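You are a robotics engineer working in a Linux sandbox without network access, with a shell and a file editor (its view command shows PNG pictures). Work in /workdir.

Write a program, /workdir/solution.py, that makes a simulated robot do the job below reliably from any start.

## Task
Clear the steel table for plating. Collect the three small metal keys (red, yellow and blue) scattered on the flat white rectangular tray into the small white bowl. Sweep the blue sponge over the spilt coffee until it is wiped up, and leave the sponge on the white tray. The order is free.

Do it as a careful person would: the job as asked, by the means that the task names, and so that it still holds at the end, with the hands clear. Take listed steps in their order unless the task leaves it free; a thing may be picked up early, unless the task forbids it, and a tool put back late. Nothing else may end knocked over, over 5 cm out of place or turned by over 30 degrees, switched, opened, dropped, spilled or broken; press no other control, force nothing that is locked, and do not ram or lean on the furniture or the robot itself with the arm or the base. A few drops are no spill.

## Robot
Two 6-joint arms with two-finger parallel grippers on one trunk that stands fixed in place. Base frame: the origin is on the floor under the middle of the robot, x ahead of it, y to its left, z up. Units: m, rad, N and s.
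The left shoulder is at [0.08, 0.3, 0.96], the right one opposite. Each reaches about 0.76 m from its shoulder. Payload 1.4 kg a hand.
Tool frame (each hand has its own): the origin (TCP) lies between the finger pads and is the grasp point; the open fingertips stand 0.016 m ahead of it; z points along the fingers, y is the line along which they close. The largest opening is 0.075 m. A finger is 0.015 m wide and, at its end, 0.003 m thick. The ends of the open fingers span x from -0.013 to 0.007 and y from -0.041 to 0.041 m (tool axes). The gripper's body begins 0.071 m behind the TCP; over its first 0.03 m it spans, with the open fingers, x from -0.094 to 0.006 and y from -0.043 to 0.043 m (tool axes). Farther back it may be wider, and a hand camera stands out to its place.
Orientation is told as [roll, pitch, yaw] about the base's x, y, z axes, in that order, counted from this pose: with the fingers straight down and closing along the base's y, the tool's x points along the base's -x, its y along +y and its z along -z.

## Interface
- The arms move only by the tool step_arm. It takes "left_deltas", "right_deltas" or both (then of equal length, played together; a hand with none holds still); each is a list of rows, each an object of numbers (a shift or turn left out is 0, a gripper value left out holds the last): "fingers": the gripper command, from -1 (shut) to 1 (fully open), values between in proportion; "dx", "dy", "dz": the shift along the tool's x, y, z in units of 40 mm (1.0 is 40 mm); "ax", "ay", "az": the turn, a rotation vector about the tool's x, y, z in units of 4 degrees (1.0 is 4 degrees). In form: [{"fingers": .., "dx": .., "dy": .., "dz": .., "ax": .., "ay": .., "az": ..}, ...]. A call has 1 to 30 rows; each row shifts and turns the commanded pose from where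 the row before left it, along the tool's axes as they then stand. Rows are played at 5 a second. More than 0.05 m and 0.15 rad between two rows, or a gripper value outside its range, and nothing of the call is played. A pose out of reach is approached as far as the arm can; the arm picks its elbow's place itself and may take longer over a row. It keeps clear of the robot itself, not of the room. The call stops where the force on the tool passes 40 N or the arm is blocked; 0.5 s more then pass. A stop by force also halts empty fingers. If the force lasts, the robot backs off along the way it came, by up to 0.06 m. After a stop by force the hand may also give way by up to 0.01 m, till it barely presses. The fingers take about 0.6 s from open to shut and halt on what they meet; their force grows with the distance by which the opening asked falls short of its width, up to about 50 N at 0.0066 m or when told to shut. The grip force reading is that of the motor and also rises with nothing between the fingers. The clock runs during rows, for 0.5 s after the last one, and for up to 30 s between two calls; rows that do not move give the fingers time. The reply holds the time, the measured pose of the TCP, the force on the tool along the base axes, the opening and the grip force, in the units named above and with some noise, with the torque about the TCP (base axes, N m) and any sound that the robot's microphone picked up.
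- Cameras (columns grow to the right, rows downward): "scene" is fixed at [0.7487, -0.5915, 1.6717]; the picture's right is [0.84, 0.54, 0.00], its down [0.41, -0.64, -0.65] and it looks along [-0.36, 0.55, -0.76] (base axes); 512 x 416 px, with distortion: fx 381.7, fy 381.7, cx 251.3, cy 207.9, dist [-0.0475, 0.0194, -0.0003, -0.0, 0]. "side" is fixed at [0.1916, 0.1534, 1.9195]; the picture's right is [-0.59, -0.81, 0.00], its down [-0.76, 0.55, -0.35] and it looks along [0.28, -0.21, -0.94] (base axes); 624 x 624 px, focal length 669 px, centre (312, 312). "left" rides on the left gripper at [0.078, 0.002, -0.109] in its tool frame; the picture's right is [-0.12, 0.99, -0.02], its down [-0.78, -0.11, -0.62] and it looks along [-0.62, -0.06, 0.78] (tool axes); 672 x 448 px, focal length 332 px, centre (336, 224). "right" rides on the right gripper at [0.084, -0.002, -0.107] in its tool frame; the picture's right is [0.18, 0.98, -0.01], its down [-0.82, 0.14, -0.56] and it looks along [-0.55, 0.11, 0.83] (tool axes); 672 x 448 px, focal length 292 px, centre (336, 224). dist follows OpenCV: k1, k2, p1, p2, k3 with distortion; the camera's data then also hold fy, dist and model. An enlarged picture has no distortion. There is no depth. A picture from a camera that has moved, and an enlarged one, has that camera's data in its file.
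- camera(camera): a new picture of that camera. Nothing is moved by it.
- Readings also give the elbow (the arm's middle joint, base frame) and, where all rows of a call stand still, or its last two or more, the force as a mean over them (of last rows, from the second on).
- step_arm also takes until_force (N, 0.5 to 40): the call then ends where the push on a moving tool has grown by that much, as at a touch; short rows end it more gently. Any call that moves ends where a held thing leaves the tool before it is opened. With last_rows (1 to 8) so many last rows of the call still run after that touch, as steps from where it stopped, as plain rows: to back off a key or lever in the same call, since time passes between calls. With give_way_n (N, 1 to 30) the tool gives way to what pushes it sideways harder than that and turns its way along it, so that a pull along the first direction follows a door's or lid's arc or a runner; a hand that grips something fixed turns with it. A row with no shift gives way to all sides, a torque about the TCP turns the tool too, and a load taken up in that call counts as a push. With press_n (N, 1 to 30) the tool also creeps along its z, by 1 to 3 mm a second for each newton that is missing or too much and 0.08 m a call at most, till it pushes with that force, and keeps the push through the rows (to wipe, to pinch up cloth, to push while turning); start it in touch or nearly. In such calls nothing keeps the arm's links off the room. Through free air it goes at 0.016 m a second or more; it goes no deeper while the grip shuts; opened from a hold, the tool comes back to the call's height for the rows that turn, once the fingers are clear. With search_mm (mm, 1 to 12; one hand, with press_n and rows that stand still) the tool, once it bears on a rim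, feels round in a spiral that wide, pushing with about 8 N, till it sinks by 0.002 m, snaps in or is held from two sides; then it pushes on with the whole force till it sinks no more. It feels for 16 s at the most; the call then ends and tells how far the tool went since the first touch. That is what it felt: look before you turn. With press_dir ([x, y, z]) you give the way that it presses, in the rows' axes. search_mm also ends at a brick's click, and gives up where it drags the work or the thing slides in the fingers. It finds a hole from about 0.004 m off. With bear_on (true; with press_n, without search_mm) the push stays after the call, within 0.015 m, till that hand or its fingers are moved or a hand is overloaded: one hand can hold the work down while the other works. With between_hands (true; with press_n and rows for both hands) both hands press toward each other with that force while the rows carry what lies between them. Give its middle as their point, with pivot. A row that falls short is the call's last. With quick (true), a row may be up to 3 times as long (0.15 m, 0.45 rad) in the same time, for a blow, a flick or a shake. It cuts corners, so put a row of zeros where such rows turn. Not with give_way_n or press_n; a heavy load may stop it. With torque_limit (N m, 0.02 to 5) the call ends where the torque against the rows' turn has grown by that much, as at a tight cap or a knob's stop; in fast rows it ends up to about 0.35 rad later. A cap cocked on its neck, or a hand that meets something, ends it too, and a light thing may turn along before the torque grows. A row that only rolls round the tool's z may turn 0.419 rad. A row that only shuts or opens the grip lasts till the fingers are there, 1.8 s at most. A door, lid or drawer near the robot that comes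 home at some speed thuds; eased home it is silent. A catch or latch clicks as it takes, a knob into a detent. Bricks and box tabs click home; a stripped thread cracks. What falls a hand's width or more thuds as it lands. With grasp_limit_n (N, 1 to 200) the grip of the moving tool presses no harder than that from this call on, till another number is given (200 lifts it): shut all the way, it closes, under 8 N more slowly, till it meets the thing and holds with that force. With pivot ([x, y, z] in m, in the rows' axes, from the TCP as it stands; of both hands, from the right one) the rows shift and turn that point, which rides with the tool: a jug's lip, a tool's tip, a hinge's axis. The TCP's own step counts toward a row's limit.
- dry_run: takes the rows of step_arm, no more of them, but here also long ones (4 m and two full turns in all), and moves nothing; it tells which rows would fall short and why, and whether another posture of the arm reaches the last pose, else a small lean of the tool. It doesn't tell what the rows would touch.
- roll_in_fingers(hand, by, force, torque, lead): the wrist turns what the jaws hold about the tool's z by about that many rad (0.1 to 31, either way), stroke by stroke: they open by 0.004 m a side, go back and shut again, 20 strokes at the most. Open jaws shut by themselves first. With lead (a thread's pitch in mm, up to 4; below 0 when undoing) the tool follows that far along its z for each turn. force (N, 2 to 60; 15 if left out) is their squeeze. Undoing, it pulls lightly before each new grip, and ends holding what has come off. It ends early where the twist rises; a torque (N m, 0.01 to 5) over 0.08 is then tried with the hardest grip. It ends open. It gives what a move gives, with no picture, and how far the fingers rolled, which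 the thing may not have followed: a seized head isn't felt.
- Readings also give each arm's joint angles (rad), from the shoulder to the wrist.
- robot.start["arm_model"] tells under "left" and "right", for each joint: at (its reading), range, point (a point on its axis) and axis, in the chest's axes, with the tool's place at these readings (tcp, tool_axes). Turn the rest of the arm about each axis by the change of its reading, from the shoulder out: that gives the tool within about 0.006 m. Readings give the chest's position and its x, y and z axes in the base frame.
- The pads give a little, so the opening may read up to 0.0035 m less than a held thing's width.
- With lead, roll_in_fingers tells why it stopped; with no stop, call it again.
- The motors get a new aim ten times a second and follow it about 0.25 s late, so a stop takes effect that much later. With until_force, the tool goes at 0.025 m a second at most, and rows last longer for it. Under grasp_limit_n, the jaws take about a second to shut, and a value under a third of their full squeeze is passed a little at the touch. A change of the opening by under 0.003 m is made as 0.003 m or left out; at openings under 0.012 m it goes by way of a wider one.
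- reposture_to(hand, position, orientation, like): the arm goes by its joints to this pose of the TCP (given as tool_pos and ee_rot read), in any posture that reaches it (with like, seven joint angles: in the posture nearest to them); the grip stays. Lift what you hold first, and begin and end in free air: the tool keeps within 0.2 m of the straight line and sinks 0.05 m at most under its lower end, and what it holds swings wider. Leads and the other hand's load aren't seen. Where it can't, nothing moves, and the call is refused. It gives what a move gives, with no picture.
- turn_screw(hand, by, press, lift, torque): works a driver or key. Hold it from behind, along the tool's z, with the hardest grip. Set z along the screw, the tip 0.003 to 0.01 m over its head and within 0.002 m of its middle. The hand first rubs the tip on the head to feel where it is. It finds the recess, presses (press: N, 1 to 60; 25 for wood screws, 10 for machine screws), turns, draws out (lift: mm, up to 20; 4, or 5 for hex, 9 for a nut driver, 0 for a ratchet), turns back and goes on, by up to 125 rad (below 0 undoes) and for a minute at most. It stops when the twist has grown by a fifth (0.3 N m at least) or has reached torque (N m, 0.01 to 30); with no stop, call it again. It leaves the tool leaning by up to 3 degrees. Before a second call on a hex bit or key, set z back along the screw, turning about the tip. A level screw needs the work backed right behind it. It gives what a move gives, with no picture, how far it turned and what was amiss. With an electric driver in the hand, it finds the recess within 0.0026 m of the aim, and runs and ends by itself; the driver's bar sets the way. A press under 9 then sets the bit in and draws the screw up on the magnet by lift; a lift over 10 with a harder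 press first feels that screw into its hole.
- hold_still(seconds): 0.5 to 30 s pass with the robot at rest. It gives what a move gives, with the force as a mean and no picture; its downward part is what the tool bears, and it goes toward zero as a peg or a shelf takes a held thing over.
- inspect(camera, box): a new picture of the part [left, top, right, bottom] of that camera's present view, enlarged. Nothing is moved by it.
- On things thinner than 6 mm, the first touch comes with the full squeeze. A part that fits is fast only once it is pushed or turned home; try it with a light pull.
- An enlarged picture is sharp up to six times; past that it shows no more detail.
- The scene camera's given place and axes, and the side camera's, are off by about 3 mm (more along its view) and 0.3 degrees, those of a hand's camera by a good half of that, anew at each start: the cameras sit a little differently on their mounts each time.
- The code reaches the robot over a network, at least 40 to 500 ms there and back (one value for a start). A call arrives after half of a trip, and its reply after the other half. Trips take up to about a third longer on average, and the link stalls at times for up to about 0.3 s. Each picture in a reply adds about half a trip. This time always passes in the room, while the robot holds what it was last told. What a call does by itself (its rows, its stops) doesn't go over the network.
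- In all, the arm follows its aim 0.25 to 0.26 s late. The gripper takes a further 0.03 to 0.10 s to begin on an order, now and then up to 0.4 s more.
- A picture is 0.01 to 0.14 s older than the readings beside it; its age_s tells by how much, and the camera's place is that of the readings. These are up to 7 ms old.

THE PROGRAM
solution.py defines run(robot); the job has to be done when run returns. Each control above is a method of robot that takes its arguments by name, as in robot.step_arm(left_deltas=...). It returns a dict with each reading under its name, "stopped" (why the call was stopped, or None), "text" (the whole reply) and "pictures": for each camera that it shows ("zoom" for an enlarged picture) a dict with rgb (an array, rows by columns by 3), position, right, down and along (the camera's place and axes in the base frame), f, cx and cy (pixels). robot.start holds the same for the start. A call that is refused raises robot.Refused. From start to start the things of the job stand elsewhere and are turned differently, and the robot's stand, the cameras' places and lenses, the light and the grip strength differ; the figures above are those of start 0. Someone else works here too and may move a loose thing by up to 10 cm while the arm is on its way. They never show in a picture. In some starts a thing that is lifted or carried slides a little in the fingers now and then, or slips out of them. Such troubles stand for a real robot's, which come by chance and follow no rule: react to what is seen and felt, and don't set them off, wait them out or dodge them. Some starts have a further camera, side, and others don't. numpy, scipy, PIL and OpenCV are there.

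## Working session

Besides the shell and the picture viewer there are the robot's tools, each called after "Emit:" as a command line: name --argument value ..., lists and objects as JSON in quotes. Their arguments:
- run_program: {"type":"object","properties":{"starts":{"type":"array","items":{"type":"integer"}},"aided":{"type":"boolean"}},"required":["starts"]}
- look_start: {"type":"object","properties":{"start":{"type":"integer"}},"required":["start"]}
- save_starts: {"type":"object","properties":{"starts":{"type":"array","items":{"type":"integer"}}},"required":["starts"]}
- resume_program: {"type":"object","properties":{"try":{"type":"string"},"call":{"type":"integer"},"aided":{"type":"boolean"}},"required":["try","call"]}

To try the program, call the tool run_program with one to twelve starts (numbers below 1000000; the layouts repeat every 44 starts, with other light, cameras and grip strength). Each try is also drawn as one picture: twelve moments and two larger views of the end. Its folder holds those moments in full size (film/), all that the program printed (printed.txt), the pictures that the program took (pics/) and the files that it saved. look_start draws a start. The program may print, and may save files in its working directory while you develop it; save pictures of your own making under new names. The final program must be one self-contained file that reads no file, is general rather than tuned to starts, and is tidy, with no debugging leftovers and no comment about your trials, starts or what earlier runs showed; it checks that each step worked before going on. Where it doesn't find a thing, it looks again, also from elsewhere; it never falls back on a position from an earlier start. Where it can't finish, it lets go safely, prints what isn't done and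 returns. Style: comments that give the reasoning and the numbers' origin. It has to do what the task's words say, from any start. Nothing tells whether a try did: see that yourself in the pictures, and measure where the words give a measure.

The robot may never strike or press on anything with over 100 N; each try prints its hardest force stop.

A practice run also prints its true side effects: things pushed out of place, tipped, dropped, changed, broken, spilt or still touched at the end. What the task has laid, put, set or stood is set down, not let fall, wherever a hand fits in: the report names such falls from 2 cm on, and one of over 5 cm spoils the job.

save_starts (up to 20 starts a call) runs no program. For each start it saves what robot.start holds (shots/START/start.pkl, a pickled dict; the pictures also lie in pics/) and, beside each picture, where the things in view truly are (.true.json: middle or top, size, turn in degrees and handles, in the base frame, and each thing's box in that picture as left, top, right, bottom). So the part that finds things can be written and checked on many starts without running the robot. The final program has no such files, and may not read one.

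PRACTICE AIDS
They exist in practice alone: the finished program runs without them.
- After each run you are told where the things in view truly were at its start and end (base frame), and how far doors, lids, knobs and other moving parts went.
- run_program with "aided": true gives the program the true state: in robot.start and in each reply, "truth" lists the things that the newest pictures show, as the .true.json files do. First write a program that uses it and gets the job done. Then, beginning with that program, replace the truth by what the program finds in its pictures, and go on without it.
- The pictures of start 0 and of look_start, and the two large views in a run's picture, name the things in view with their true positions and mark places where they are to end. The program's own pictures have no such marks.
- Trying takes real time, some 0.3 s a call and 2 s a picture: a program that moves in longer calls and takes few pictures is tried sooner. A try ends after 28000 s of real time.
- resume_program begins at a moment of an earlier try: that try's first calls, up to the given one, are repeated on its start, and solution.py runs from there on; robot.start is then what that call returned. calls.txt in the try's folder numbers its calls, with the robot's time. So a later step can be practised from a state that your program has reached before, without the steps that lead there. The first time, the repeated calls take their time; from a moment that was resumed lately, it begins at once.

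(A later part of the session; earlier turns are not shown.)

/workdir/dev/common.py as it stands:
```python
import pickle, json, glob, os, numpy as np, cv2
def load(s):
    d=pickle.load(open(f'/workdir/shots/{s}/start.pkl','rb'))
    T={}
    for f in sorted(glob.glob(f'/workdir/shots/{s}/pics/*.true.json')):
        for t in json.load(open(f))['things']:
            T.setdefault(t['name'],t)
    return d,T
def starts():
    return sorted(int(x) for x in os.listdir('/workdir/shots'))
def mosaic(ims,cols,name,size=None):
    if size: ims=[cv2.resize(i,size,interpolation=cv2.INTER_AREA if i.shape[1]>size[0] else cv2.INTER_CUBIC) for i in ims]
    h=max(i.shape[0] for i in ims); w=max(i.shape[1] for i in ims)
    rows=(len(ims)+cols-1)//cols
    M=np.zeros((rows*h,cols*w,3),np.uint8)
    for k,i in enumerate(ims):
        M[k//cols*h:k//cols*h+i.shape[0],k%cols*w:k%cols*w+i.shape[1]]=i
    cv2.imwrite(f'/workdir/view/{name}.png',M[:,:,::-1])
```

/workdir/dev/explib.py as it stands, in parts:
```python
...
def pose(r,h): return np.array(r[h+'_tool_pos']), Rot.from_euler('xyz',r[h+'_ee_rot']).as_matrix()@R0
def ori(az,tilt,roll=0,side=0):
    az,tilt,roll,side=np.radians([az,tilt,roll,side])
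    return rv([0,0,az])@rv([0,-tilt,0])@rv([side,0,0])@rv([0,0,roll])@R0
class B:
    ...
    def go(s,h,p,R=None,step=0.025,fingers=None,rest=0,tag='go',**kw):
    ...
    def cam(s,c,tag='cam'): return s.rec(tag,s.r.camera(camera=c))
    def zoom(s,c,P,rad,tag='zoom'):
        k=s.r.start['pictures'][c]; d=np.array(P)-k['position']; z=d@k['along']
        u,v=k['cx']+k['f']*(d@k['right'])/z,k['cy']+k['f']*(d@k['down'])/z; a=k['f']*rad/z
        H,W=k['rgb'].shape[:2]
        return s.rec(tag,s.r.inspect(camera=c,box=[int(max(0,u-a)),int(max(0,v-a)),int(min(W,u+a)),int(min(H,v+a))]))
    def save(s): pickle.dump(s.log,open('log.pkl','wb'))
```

```bash
cd /workdir/runs/003_start0 && ls . pics | head -60; head -c 7500 printed.txt; head -12 calls.txt | cut -c1-200
```

```text
.:
calls.txt
film
film.png
log.pkl
pics
printed.txt
solution.py

pics:
000_left.json
000_left.png
000_right.json
000_right.png
000_scene.json
000_scene.png
000_side.json
000_side.png
001_zoom.json
001_zoom.png
002_zoom.json
002_zoom.png
003_zoom.json
003_zoom.png
004_zoom.json
004_zoom.png
010_zoom.json
010_zoom.png
012_right.json
012_right.png
015_right.json
015_right.png
017_right.json
017_right.png
019_right.json
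019_right.png
022_right.json
022_right.png
024_right.json
024_right.png
027_right.json
027_right.png
029_right.json
029_right.png
032_zoom.json
032_zoom.png
033_zoom.json
033_zoom.png
068_right.json
068_right.png
069_zoom.json
069_zoom.png
<class 'list'>
dict_keys(['stopped', 'text', '5.62 times; it has an f, cx and cy of its own', 'truth', 'pictures']) 5.62 times; it has an f, cx and cy of its own {'position': array([0.1916, 0.1534, 1.9195]), 'right': array([-0.5915, -0.8063,  0.    ]), 'down': array([-0.755 ,  0.5538, -0.3511]), 'along': array([ 0.2831, -0.2077, -0.9363]), 'f': 3760.7, 'cx': 89.9, 'cy': 210.8, 'age_s': 0.035} (624, 624, 3)
(416, 512, 3)
go t 3.1 p [ 0.3091 -0.2988  1.029 ] err [-0.9  1.2 -1. ] [ 0.  -0.2 -0.1] F [-5.0, 1.1, -3.7] gap 0.075 0.2 
dict_keys(['stopped', 'text', 'time_s', 'left_tool_pos', 'left_ee_rot', 'left_ft_force', 'left_ft_torque', 'left_finger_gap', 'left_finger_force', 'left_joint angles', 'left_elbow', 'right_tool_pos', 'right_ee_rot', 'right_ft_force', 'right_ft_torque', 'right_finger_gap', 'right_finger_force', 'right_joint angles', 'right_elbow', "right joints allow a turn about the tool's z of", 'chest position', 'chest axes', 'truth', 'pictures']) [] time_s: 3.1
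left_tool_pos: [0.3062, 0.3007, 0.8844]
left_ee_rot: [-0.005, -0.003, 0.002]
left_ft_force: [-0.6, 0.2, 0.7]
left_ft_torque: [-0.03, 0.0, -0.04]
left_finger_gap: 0.075
left_finger_force: 0.0
left_joint angles: [-0.005, 0.138, 0.0, 2.066, 0.934, 1.566, -0.005]
left_elbow: [0.1162, 0.2999, 1.2209]
right_tool_pos: [0.3091, -0.2988, 1.029]
right_ee_rot: [0.007, -0.02, 0.009]
right_ft_force: [-5.0, 1.1, -3.7]
right_ft_torque: [0.02, -0.08, 0.01]
right_finger_gap: 0.075
right_finger_force: 0.2
right_joint angles: [0.002, 0.079, 0.0, 1.546, 1.497, 1.564, -0.007]
right_elbow: [0.1011, -0.2999, 1.2231]
right joints allow a turn about the tool's z of: [2.094, -2.094]
chest position: [-0.0001, 0.0001, 0.9599]
chest axes: [[1.0, 0.0, 0.0], [0.0, 1.0, 0.0], [0.0, 0.0, 1.0]]
go t 4.1 p [ 0.309  -0.2987  1.0291] err [-1.   1.3 -0.9] [ 0.  -0.2 -0.1] F [-3.7, 1.5, -2.4] gap 0.075 0.0 
go t 5.0 p [ 0.309  -0.2987  1.0291] err [-1.   1.3 -0.9] [ 0.  -0.2 -0.1] F [-2.8, 0.0, -2.9] gap 0.075 0.0 
go t 6.9 p [0.3084 0.3003 1.0302] err [-1.6  0.3  0.2] [ 0.  -0.1 -0. ] F [-5.3, 0.9, -3.2] gap 0.075 0.0 
go t 8.8 p [ 0.3551 -0.2388  1.0277] err [ -64.9 -118.8   -2.3] [  1.5  -2.9 -16.3] F [-4.5, -0.9, -2.5] gap 0.075 0.1 
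go t 10.9 p [ 0.3725 -0.2263  0.967 ] err [ -67.5 -126.3   -3. ] [  0.4  -0.1 -16.1] F [4.1, 0.3, 1.3] gap 0.075 0.0 
go t 13.1 p [ 0.3719 -0.2268  0.9675] err [ -68.1 -126.8   -2.5] [  0.3  -0.1 -16.4] F [4.0, -0.3, 1.6] gap 0.075 0.0 
go t 15.2 p [ 0.4165 -0.2177  0.9877] err [ -63.5 -137.7   -2.3] [  0.2  -0.1 -16.4] F [3.2, 2.0, 1.3] gap 0.075 0.0 
go t 18.5 p [ 0.39   -0.231   0.9693] err [ -70.  -131.    -0.7] [  0.2  -1.1 -16.2] F [-3.8, 0.2, -1.6] gap 0.075 0.1 
go t 22.7 p [ 0.3918 -0.2319  0.9679] err [ -68.2 -131.9   -2.1] [  0.4  -0.2 -16.8] F [3.1, 0.3, 0.8] gap 0.075 0.0 
go t 25.8 p [ 0.4592 -0.1991  1.051 ] err [ -60.8 -149.1    1. ] [  0.5  -0.9 -15.8] F [-4.3, 0.5, -2.7] gap 0.075 0.1 
go t 28.7 p [ 0.3758 -0.2809  0.9325] err [ -82.2 -125.9    2.5] [  0.5  -1.8 -15.8] F [0.0, -0.1, 1.0] gap 0.075 0.0 
go t 31.1 p [ 0.3799 -0.231   1.0152] err [ -70.1 -131.    -4.8] [ -0.1   0.  -17.3] F [0.3, -1.0, -2.8] gap 0.075 0.0 
step(2, 0, 0) t 32.7 p [ 0.3802 -0.231   1.0151] err [ -71.8 -131.    -4.9] [ -0.1  -0.  -17.2] F [-2.0, -1.1, -3.1] gap 0.075 0.0 
step(2, 0, 0) t 33.7 p [ 0.3824 -0.2311  1.0175] err [ -71.6 -131.1   -2.5] [  0.1  -0.4 -17.1] F [-2.8, -1.2, -2.9] gap 0.075 0.1 
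step(2, 0, 0) t 34.6 p [ 0.3829 -0.231   1.0179] err [ -73.1 -131.    -2.1] [  0.   -0.5 -17. ] F [-2.7, -0.2, -0.9] gap 0.075 0.1 
step(2, 0, 0) t 35.6 p [ 0.3853 -0.2314  1.0185] err [ -72.7 -131.4   -1.5] [  0.1  -0.6 -16.9] F [-2.8, -0.2, -2.3] gap 0.075 0.0 
step(-2, 0, 0) t 36.5 p [ 0.3852 -0.2311  1.0187] err [ -70.8 -131.1   -1.3] [  0.1  -0.6 -16.8] F [-0.9, 0.4, -0.3] gap 0.075 0.1 
step(-2, 0, 0) t 37.4 p [ 0.3851 -0.2305  1.0186] err [ -68.9 -130.5   -1.4] [  0.1  -0.6 -16.8] F [1.1, 0.9, 0.5] gap 0.075 0.1 
step(-2, 0, 0) t 38.4 p [ 0.3844 -0.23    1.0185] err [ -67.6 -130.    -1.5] [  0.1  -0.5 -16.8] F [3.8, 1.6, 1.9] gap 0.075 0.1 
step(-2, 0, 0) t 39.3 p [ 0.3824 -0.2299  1.0185] err [ -67.6 -129.9   -1.5] [  0.1  -0.5 -16.8] F [3.4, -0.3, 2.0] gap 0.075 0.0 
step(0, 2, 0) t 40.2 p [ 0.382  -0.2283  1.0184] err [ -68.  -130.3   -1.6] [  0.2  -0.4 -16.6] F [2.9, -0.4, 0.9] gap 0.075 0.1 
step(0, 2, 0) t 41.2 p [ 0.3817 -0.2263  1.0183] err [ -68.3 -130.3   -1.7] [  0.3  -0.4 -16.5] F [2.8, -1.2, 2.1] gap 0.075 0.0 
step(0, 2, 0) t 42.1 p [ 0.3811 -0.2241  1.0178] err [ -68.9 -130.1   -2.2] [  0.3  -0.4 -16.4] F [-1.0, -0.8, -0.8] gap 0.075 0.1 
step(0, 2, 0) t 43.1 p [ 0.3809 -0.2226  1.0179] err [ -69.1 -130.6   -2.1] [  0.4  -0.4 -16.5] F [-1.2, -1.3, -2.2] gap 0.075 0.0 
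step(0, -2, 0) t 44.0 p [ 0.3809 -0.2229  1.018 ] err [ -69.1 -128.9   -2. ] [  0.4  -0.4 -16.5] F [-1.2, -1.0, -1.8] gap 0.075 0.1 
step(0, -2, 0) t 44.9 p [ 0.3812 -0.224   1.0182] err [ -68.8 -128.    -1.8] [  0.4  -0.4 -16.7] F [1.2, 0.6, 0.2] gap 0.075 0.1 
step(0, -2, 0) t 45.9 p [ 0.3815 -0.225   1.0182] err [ -68.5 -127.    -1.8] [  0.3  -0.4 -16.6] F [2.0, 1.5, 1.0] gap 0.075 0.0 
step(0, -2, 0) t 46.9 p [ 0.3816 -0.2273  1.0181] err [ -68.4 -127.3   -1.9] [  0.1  -0.5 -16.8] F [3.4, 1.8, 1.7] gap 0.075 0.0 
step(0, 0, -2) t 47.8 p [ 0.3808 -0.2273  1.016 ] err [ -69.2 -127.3   -2. ] [  0.1  -0.3 -16.3] F [2.7, 2.1, 0.5] gap 0.075 0.1 
step(0, 0, -2) t 48.7 p [ 0.3806 -0.2281  1.014 ] err [ -69.4 -128.1   -2. ] [ -0.   -0.2 -16.5] F [3.6, 1.6, 1.1] gap 0.075 0.1 
step(0, 0, -2) t 49.6 p [ 0.3811 -0.2279  1.0123] err [ -68.9 -127.9   -1.7] [ -0.   -0.2 -16.4] F [4.1, 2.1, 1.5] gap 0.075 0.0 
step(0, 0, -2) t 50.6 p [ 0.3814 -0.2281  1.0105] err [ -68.6 -128.1   -1.5] [  0.   -0.3 -16.4] F [2.5, 1.8, 1.9] gap 0.075 0.1 
step(0, 0, -2) t 51.5 p [ 0.3803 -0.2284  1.0079] err [ -69.7 -128.4   -2.1] [ -0.1  -0.1 -16.4] F [2.0, 1.6, 2.2] gap 0.075 0.1 
step(0, 0, -2) t 52.4 p [ 0.3803 -0.2287  1.0062] err [ -69.7 -128.7   -1.8] [ -0.1  -0.1 -16.4] F [2.1, 1.2, 1.5] gap 0.075 0.1 
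step(0, 0, 2) t 53.4 p [ 0.3803 -0.2287  1.0061] err [ -69.7 -128.7   -3.9] [ -0.1  -0.1 -16.4] F [0.1, 0.6, -1.7] gap 0.075 0.0 
step(0, 0, 2) t 54.3 p [ 0.3804 -0.2289  1.0062] err [ -69.6 -128.9   -5.8] [ -0.1  -0.1 -16.4] F [0.1, 1.5, -2.0] gap 0.075 0.1 
step(0, 0, 2) t 55.3 p [ 0.3807 -0.2287  1.0083] err [ -69.3 -128.7   -5.7] [ -0.   -0.2 -16.4] F [-3.6, -0.2, -4.1] gap 0.075 0.1 
step(0, 0, 2) t 56.2 p [ 0.3805 -0.2285  1.0101] err [ -69.5 -128.5   -5.9] [ -0.   -0.2 -16.4] F [-1.1, 0.9, -3.0] gap 0.075 0.1 
step(0, 0, 2) t 57.2 p [ 0.3805 -0.2281  1.012 ] err [ -69.5 -128.1   -6. ] [  0.   -0.3 -16.4] F [-0.9, 0.0, -2.7] gap 0.075 0.0 
step(0, 0, 2) t 58.1 p [ 0.3807 -0.2282  1.0142] err [ -69.3 -128.2   -5.8] [  0.   -0.3 -16.4] F [-0.7, 0.0, -2.1] gap 0.075 0.0 
go t 60.2 p [ 0.3806 -0.2283  1.0147] err [ -69.4 -128.3   -5.3] [  0.   -0.3 -16.4] F [-0.9, -0.2, -2.6] gap 0.0 39.1 
1 0.1 s inspect
2 0.5 s inspect
3 0.8 s inspect
4 1.1 s inspect
5 3.1 s step_arm
6 4.1 s step_arm
7 5.0 s step_arm
8 6.9 s step_arm
9 7.2 s inspect
10 8.8 s step_arm
11 9.0 s camera
12 10.9 s step_arm
```

```bash
cd /workdir/runs/003_start0 && python3 -c "
import pickle,numpy as np
L=pickle.load(open('log.pkl','rb'))
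print(L[10][1]['text'][-900:])
std=set(L[5][1])
for t,r,c in L:
    ex={k:v for k,v in r.items() if k not in std and k!='arm_model'}
    if ex: print(t,ex)
import sys; sys.path.insert(0,'/workdir/dev')
from common import *
Z=[r['pictures']['zoom']['rgb'] for t,r,c in L if 'zoom' in r['pictures']]
mosaic(Z,4,'z',(480,420))
print(L[11][1].keys(),L[11][1]['text'])
"
```

```text
0.3085, 0.3004, 1.0302]
left_ee_rot: [-0.005, -0.007, 0.0]
left_ft_force: [-3.7, -0.2, -2.4]
left_ft_torque: [0.0, -0.03, -0.03]
left_finger_gap: 0.075
left_finger_force: 0.0
left_joint angles: [-0.005, 0.087, 0.0, 1.532, 1.515, 1.566, -0.005]
left_elbow: [0.103, 0.3, 1.2229]
right_tool_pos: [0.3551, -0.2388, 1.0277]
right_ee_rot: [0.01, -0.056, 0.152]
right_ft_force: [-4.5, -0.9, -2.5]
right_ft_torque: [0.05, -0.27, -0.01]
right_finger_gap: 0.075
right_finger_force: 0.1
right_joint angles: [0.194, 0.251, 0.0, 1.342, 1.492, 1.562, 0.042]
right_elbow: [0.144, -0.2828, 1.2161]
right hand out of reach, approached as far as the arm can: row 4 (row 4: joint 4 at its end (1 is at the shoulder); short by 0.024 m and 0.052 rad)
right joints allow a turn about the tool's z of: [2.094, -2.094]
chest position: [-0.0001, 0.0001, 0.9599]
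chest axes: [[1.0, 0.0, 0.0], [0.0, 1.0, 0.0], [0.0, 0.0, 1.0]]
zoom {'5.62 times; it has an f, cx and cy of its own': ''}
zoom {'5.94 times; it has an f, cx and cy of its own': ''}
zoom {'5.16 times; it has an f, cx and cy of its own': ''}
zoom {'4.31 times; it has an f, cx and cy of its own': ''}
go {'left_mean force': [-0.03, 0.04, 0.05], 'right_mean force': [-3.28, 0.59, -2.53]}
go {'left_mean force': [0.01, 0.35, 0.14], 'right_mean force': [-3.01, 0.81, -2.4]}
go {"left joints allow a turn about the tool's z of": [2.094, -2.094]}
zoom {'4.12 times; it has an f, cx and cy of its own': ''}
go {'right hand out of reach, approached as far as the arm can': 'row 4 (row 4: joint 4 at its end (1 is at the shoulder); short by 0.024 m and 0.052 rad)'}
cam {'taken': ''}
go {'left_mean force': [-3.55, 1.05, -2.17], 'right_mean force': [4.48, -0.07, 1.83]}
cam {'taken': ''}
go {'left_mean force': [-3.71, 0.37, -2.48], 'right_mean force': [3.4, 0.42, 1.18]}
cam {'taken': ''}
go {'left_mean force': [-3.65, 0.49, -2.38], 'right_mean force': [4.24, 1.5, 2.32]}
cam {'taken': ''}
go {'left_mean force': [-3.52, 0.62, -2.82], 'right_mean force': [-5.22, 0.47, -2.45]}
cam {'taken': ''}
go {'left_mean force': [-3.44, 0.21, -2.36], 'right_mean force': [3.74, 0.42, 0.83]}
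cam {'taken': ''}
go {'left_mean force': [-3.36, 0.59, -2.49], 'right_mean force': [-5.88, -0.3, -3.39]}
cam {'taken': ''}
go {'left_mean force': [-3.68, 0.75, -2.75], 'right_mean force': [0.44, 0.82, 1.76]}
cam {'taken': ''}
zoom {'3.19 times; it has an f, cx and cy of its own': ''}
zoom {'3.01 times; it has an f, cx and cy of its own': ''}
go {'left_mean force': [-3.64, 0.39, -2.44], 'right_mean force': [-1.23, 0.43, -2.79]}
cam {'taken': ''}
zoom {'3.19 times; it has an f, cx and cy of its own': ''}
dict_keys(['stopped', 'text', 'taken', 'truth', 'pictures']) taken
```

View /workdir/view/z.png

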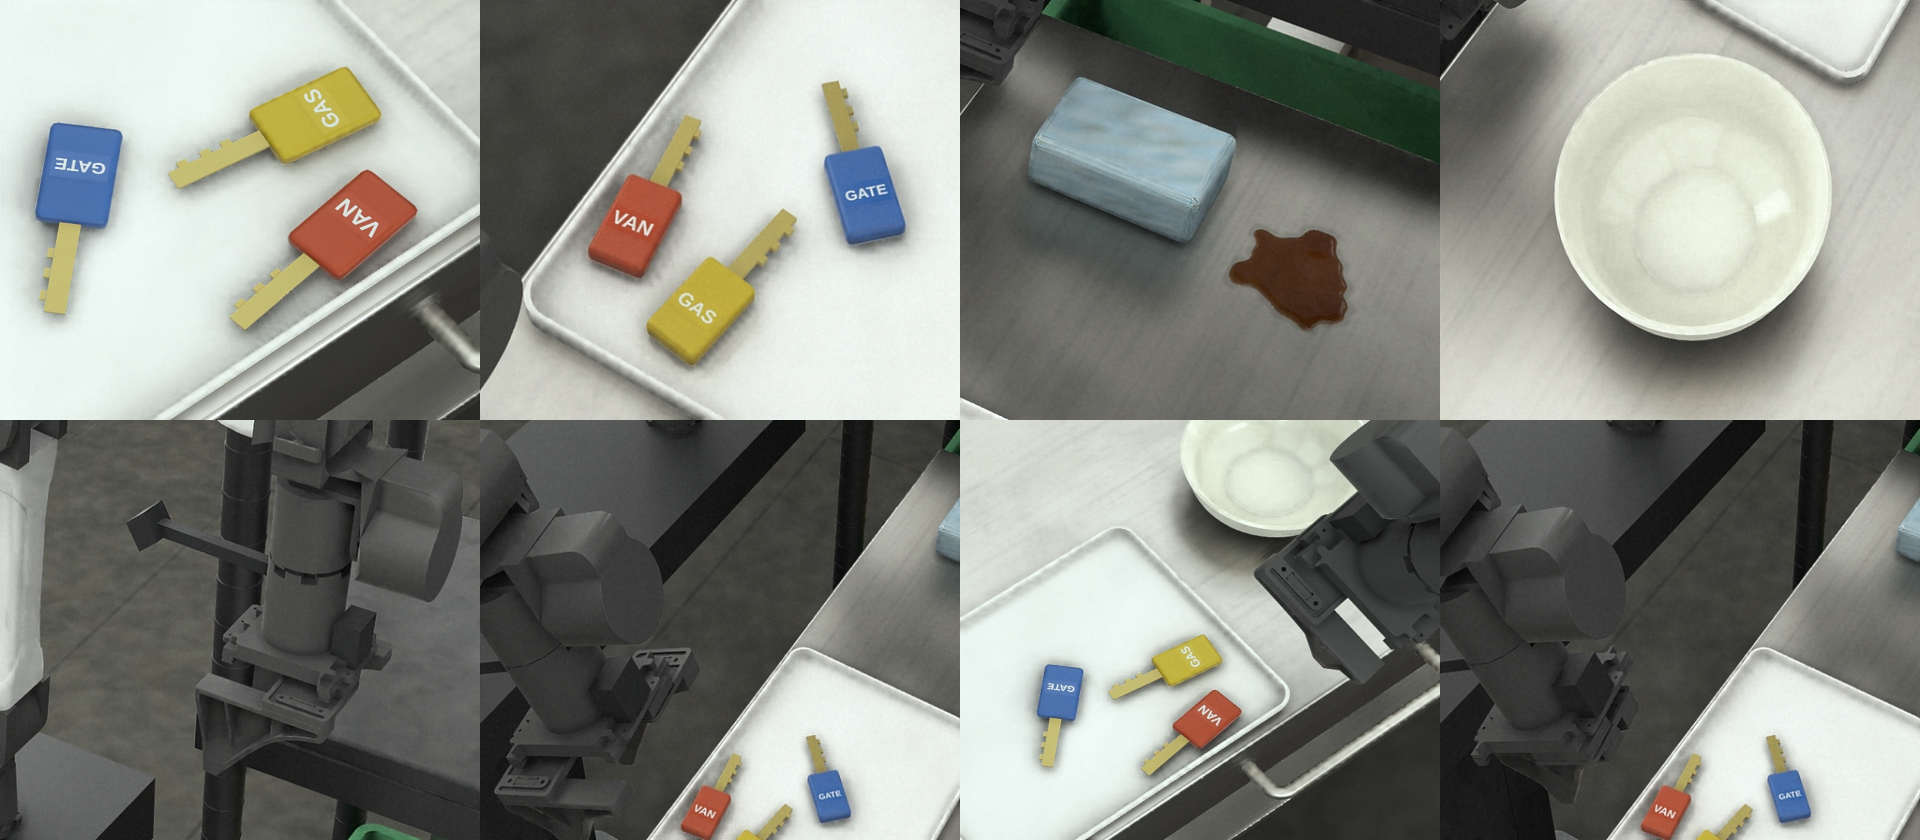

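```bash
cd /workdir && cat > dev/kin.py <<'E'
import numpy as np
def unit(v):
    v=np.asarray(v,float); return v/np.maximum(np.linalg.norm(v,axis=-1,keepdims=True),1e-12)
class Kin:
    def __init__(s,start,h):
        m=start['arm_model'][h]; o=np.array(start['chest position'])
        keep=[0,1,3,4,5,6]
        P=np.array(m['point'])[keep]+o; A=np.array(m['axis'])[keep]
        tcp=np.array(m['tcp'])+o; R=np.array(m['tool_axes']).T
        s.foot=np.array([P[0,0],P[0,1],P[1,2]]); s.l0=np.linalg.norm(P[1,:2]-P[0,:2])
        s.l1=np.linalg.norm(P[2]-P[1]); s.l2=np.linalg.norm(P[3]-P[2])
        w=P[5]+R[:,2]*((P[4]-P[5])@R[:,2]); s.l3=np.linalg.norm(w-P[3]); s.w=R.T@(w-tcp)
        n=A[1]; s.sign=np.sign([A[0,2],1,1,1,A[4]@np.cross(n,R[:,2]),A[5]@R[:,2]])
        s.lo,s.hi=np.array(m['range'])[keep].T
        s.zero=np.zeros(6); s.zero=np.array(m['at'])[keep]-s.ik(tcp,R)[0]
    def ik(s,p,R):
        w=p+R@s.w-s.foot; az=np.arctan2(w[...,1],w[...,0]); o=np.zeros_like(az)
        e=np.stack([np.cos(az),np.sin(az),o],-1); n=np.stack([-np.sin(az),np.cos(az),o],-1)
        z=R[...,2]; zn=(z*n).sum(-1); d=unit(z-zn[...,None]*n); a=np.cross(n,d)
        w4=w-s.l3*d; r=(w4*e).sum(-1)-s.l0; hgt=w4[...,2]; D=np.hypot(r,hgt)
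        q3=np.arccos(np.clip((D*D-s.l1**2-s.l2**2)/(2*s.l1*s.l2),-1,1))
        q2=np.arctan2(r,hgt)-np.arctan2(s.l2*np.sin(q3),s.l1+s.l2*np.cos(q3))
        q4=np.pi-np.arctan2((d*e).sum(-1),-d[...,2])-q2-q3
        q5=-np.arcsin(np.clip(zn,-1,1)); q6=np.arctan2((R[...,1]*a).sum(-1),-(R[...,0]*a).sum(-1))
        q=np.stack([az,q2,q3,q4,q5,q6],-1)*s.sign+s.zero
        return q, s.l1+s.l2-D
    def ok(s,p,R,m=0.05,ms=0.004):
        q,sl=s.ik(p,R); return (np.minimum(q-s.lo,s.hi-q).min(-1)>m)&(sl>ms)
E
cd dev; python3 -c "
from common import *; from kin import *; from explib import *
np.set_printoptions(precision=3,suppress=True,linewidth=200)
L=pickle.load(open('../runs/003_start0/log.pkl','rb'))
k=Kin(L[0][1],'right'); print(k.l0,k.l1,k.l2,k.l3,k.w,k.zero,k.sign); kl=Kin(L[0][1],'left'); print(kl.w,kl.zero,kl.sign)
for t,r,c in L[10:27]:
    if 'right_tool_pos' in r:
        q,sl=k.ik(*pose(r,'right')); print(q-np.array(r['right_joint angles'])[[0,1,3,4,5,6]],q)
print('radial range per tilt, z')
for z in (0.89,0.92,0.95,1.0,1.05,1.1):
    out=[]
    for t in (-10,0,10,20,30,40,50,60,70,80):
        rr=np.arange(0.1,0.8,0.005); P=np.stack([0.06+rr,-0.3+0*rr,z+0*rr],-1)
        ok=k.ok(P,ori(0,t)); out.append('%d:%s'%(t,'%.2f-%.3f'%(rr[ok].min(),rr[ok].max()) if ok.any() else '-'))
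    print(z,*out)
for s in starts():
    d,T=load(s)
    f=lambda n,y: np.hypot(T[n]['centre'][0]-.06,T[n]['centre'][1]-y)
    print(s,' '.join('%s %.2f/%.2f'%(n.split()[0],f(n,-.3),f(n,.3)) for n in ['soup bowl','van key','gas key','gate key','flat white tray','blue sponge']))
"
```

```text
0.020000249998437525 0.26398448818065057 0.25224016333645205 0.0739623142289218 [-0.044  0.    -0.166] [-0.     0.     0.24  -0.24   1.571 -3.142] [1. 1. 1. 1. 1. 1.]
[-0.044 -0.    -0.166] [-0.     0.     0.24  -0.24   1.571 -3.142] [-1.  1.  1.  1. -1. -1.]
[-0.    -0.     0.001 -0.     0.001 -6.284] [ 0.194  0.251  1.343  1.492  1.563 -6.242]
[ 0.001 -0.001  0.     0.     0.    -6.284] [ 0.224  0.189  1.653  1.121  1.576 -6.214]
[-0.     0.001 -0.001 -0.001  0.    -6.282] [ 0.241 -0.126  2.034  0.708  1.613 -6.202]
[-0.001 -0.    -0.     0.    -0.001 -6.284] [ 0.233 -0.166  2.105  0.414  1.591 -6.26 ]
[-0.     0.001 -0.003  0.002  0.    -6.283] [ 0.12   0.039  1.844  0.89   1.56  -5.618]
[-0.001  0.001 -0.002  0.002  0.    -0.001] [ 0.294  0.071  1.811  0.908  1.618 -0.554]
[ 0.001  0.001 -0.002  0.002  0.001 -6.283] [ 0.252  0.149  1.461  0.904  1.591 -6.25 ]
[-0.    -0.001  0.    -0.     0.001 -6.283] [ 0.044  0.158  1.827  0.958  1.622 -5.967]
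[-0.002 -0.001  0.001 -0.     0.    -0.   ] [ 0.211 -0.097  1.818  0.899  1.567 -0.01 ]
radial range per tilt, z
0.89 -10:0.10-0.390 0:0.10-0.450 10:0.10-0.495 20:0.10-0.540 30:0.10-0.585 40:0.10-0.630 50:0.15-0.670 60:0.25-0.710 70:0.32-0.740 80:0.35-0.760
0.92 -10:0.10-0.365 0:0.10-0.430 10:0.10-0.485 20:0.10-0.530 30:0.10-0.575 40:0.10-0.620 50:0.14-0.665 60:0.18-0.700 70:0.29-0.735 80:0.34-0.755
0.95 -10:0.10-0.325 0:0.10-0.405 10:0.10-0.470 20:0.10-0.515 30:0.10-0.560 40:0.10-0.610 50:0.12-0.655 60:0.17-0.695 70:0.21-0.730 80:0.32-0.755
1.0 -10:- 0:0.12-0.330 10:0.10-0.425 20:0.10-0.485 30:0.10-0.535 40:0.10-0.585 50:0.10-0.630 60:0.13-0.675 70:0.18-0.715 80:0.22-0.745
1.05 -10:- 0:- 10:0.19-0.330 20:0.13-0.440 30:0.10-0.500 40:0.10-0.550 50:0.10-0.605 60:0.13-0.650 70:0.15-0.695 80:0.19-0.730
1.1 -10:- 0:- 10:- 20:0.24-0.330 30:0.15-0.455 40:0.10-0.510 50:0.10-0.565 60:0.13-0.620 70:0.15-0.665 80:0.16-0.705
0 soup 0.49/0.78 van 0.39/0.54 gas 0.43/0.59 gate 0.48/0.55 flat 0.48/0.56 blue 0.71/0.42
1 soup 0.68/0.93 van 0.64/0.68 gas 0.56/0.65 gate 0.59/0.70 flat 0.64/0.68 blue 0.71/0.49
2 soup 0.46/0.69 van 0.48/0.52 gas 0.58/0.52 gate 0.52/0.59 flat 0.56/0.54 blue 0.81/0.44
3 soup 0.53/0.71 van 0.64/0.53 gas 0.62/0.62 gate 0.59/0.56 flat 0.65/0.57 blue 0.78/0.43
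4 soup 0.43/0.71 van 0.54/0.54 gas 0.46/0.55 gate 0.51/0.62 flat 0.54/0.57 blue 0.77/0.44
5 soup 0.45/0.76 van 0.43/0.55 gas 0.44/0.60 gate 0.49/0.53 flat 0.49/0.56 blue 0.73/0.43
6 soup 0.65/0.70 van 0.66/0.56 gas 0.70/0.61 gate 0.74/0.55 flat 0.74/0.59 blue 0.84/0.40
7 soup 0.43/0.69 van 0.55/0.60 gas 0.60/0.67 gate 0.61/0.59 flat 0.62/0.61 blue 0.74/0.43
8 soup 0.52/0.69 van 0.65/0.56 gas 0.66/0.62 gate 0.72/0.59 flat 0.70/0.61 blue 0.78/0.43
9 soup 0.47/0.75 van 0.58/0.60 gas 0.49/0.60 gate 0.54/0.65 flat 0.57/0.62 blue 0.82/0.54
10 soup 0.50/0.72 van 0.59/0.65 gas 0.63/0.58 gate 0.57/0.59 flat 0.63/0.61 blue 0.73/0.42
11 soup 0.60/0.81 van 0.63/0.69 gas 0.58/0.62 gate 0.66/0.63 flat 0.65/0.64 blue 0.73/0.44
12 soup 0.46/0.72 van 0.53/0.62 gas 0.51/0.54 gate 0.57/0.55 flat 0.56/0.57 blue 0.77/0.46
13 soup 0.52/0.74 van 0.55/0.50 gas 0.59/0.44 gate 0.50/0.43 flat 0.58/0.47 blue 0.79/0.45
14 soup 0.48/0.76 van 0.57/0.52 gas 0.49/0.52 gate 0.52/0.59 flat 0.56/0.56 blue 0.73/0.44
15 soup 0.42/0.74 van 0.46/0.56 gas 0.51/0.63 gate 0.56/0.54 flat 0.54/0.58 blue 0.75/0.47
16 soup 0.66/0.85 van 0.68/0.64 gas 0.60/0.66 gate 0.66/0.72 flat 0.67/0.67 blue 0.72/0.41
17 soup 0.40/0.76 van 0.46/0.67 gas 0.49/0.61 gate 0.40/0.61 flat 0.48/0.62 blue 0.71/0.48
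18 soup 0.50/0.77 van 0.44/0.58 gas 0.41/0.51 gate 0.48/0.50 flat 0.50/0.54 blue 0.73/0.42
19 soup 0.60/0.95 van 0.48/0.67 gas 0.46/0.62 gate 0.56/0.62 flat 0.53/0.65 blue 0.67/0.49
21 soup 0.62/0.72 van 0.64/0.55 gas 0.61/0.51 gate 0.70/0.51 flat 0.68/0.53 blue 0.81/0.37
22 soup 0.60/0.80 van 0.58/0.63 gas 0.54/0.55 gate 0.59/0.52 flat 0.60/0.57 blue 0.72/0.43
23 soup 0.58/0.80 van 0.55/0.61 gas 0.59/0.57 gate 0.50/0.55 flat 0.59/0.57 blue 0.73/0.44
24 soup 0.52/0.75 van 0.57/0.56 gas 0.52/0.61 gate 0.50/0.55 flat 0.57/0.58 blue 0.72/0.44
25 soup 0.75/0.57 van 0.88/0.44 gas 0.84/0.47 gate 0.80/0.42 flat 0.87/0.45 blue 0.89/0.32
26 soup 0.72/0.92 van 0.72/0.67 gas 0.64/0.66 gate 0.63/0.69 flat 0.69/0.69 blue 0.74/0.47
27 soup 0.63/0.80 van 0.64/0.59 gas 0.71/0.66 gate 0.69/0.58 flat 0.72/0.62 blue 0.78/0.42
28 soup 0.59/0.81 van 0.47/0.53 gas 0.56/0.50 gate 0.53/0.60 flat 0.55/0.55 blue 0.74/0.48
29 soup 0.41/0.68 van 0.51/0.51 gas 0.52/0.57 gate 0.57/0.53 flat 0.57/0.56 blue 0.73/0.44
30 soup 0.44/0.76 van 0.55/0.61 gas 0.49/0.67 gate 0.46/0.62 flat 0.53/0.63 blue 0.78/0.51
31 soup 0.50/0.74 van 0.55/0.64 gas 0.52/0.60 gate 0.59/0.57 flat 0.59/0.61 blue 0.83/0.55
```

```bash
cd /workdir && sed -i 's/q6=np.arctan2((R\[...,1\]\*a).sum(-1),-(R\[...,0\]\*a).sum(-1))/q6=np.arctan2(-(R[...,1]*a).sum(-1),(R[...,0]*a).sum(-1))/' dev/kin.py && cat dev/explib.py dev/kin.py > solution.py; cat >> solution.py <<'E'
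def run(robot):
    b=B(robot)
    T={t['name']:t for t in robot.start['truth']}
    C=np.mean([T[n]['centre'] for n in T if 'key' in n],0)
    rng=np.random.default_rng(1)
    try:
        for c in ('side','scene'):
            b.zoom(c,C,0.10,'zkeys'); b.zoom(c,T['flat white tray']['centre'],0.18,'ztray'); b.zoom(c,T['soup bowl']['centre'],0.1,'zbowl')
        for h in ('right','left'):
            k=Kin(robot.start,h)
            p,R=b.cmd[h]; b.go(h,[p[0],p[1],0.97],ori(0,8)); 
            b.go(h,[0.33,k.foot[1],1.04],ori(0,25))
            n=0
            for it in range(5000):
                az=np.degrees(np.arctan2(*(C-k.foot)[1::-1]))
                R=ori(az+rng.uniform(-45,45),rng.uniform(0,50),0,rng.uniform(-10,10))
                P=C-R@np.array([rng.uniform(-0.04,0.04),rng.uniform(-0.02,0.02),rng.uniform(0.05,0.16)])
                if P[2]<C[2]+0.055 or not k.ok(P,R,0.12,0.012): continue
                if (P+R@[0.085,0,-0.11])[2]<C[2]+0.1: continue
                b.go(h,P,R,rest=2); b.cam(h); n+=1
                if n>=14: break
            b.go(h,[0.33,k.foot[1],1.04],ori(0,25))
    finally: b.save()
E
cd dev; python3 -c "
from common import *
L=pickle.load(open('../runs/003_start0/log.pkl','rb'))
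k=L[1][1]['pictures']['zoom']; T={t['name']:t for t in L[0][1]['truth']}
ims=[]
for n in ['van key','gas key','gate key']:
    c=np.array(T[n]['centre']); a=np.radians(T[n]['yaw']); u=np.array([-np.sin(a),np.cos(a),0]); v=np.array([np.cos(a),np.sin(a),0])
    X,Y=np.meshgrid(np.arange(-600,600)*1e-4,np.arange(-250,250)*1e-4)
    P=c+X[...,None]*u+Y[...,None]*v; P[...,2]=0.891
    d=P-k['position']; z=d@k['along']
    im=cv2.remap(k['rgb'],(k['cx']+k['f']*(d@k['right'])/z).astype('f4'),(k['cy']+k['f']*(d@k['down'])/z).astype('f4'),1)
    im[::100]//=2; im[:,::100]//=2; ims.append(im)
mosaic(ims[:2],1,'z')
"
```

```text
(no output)
```

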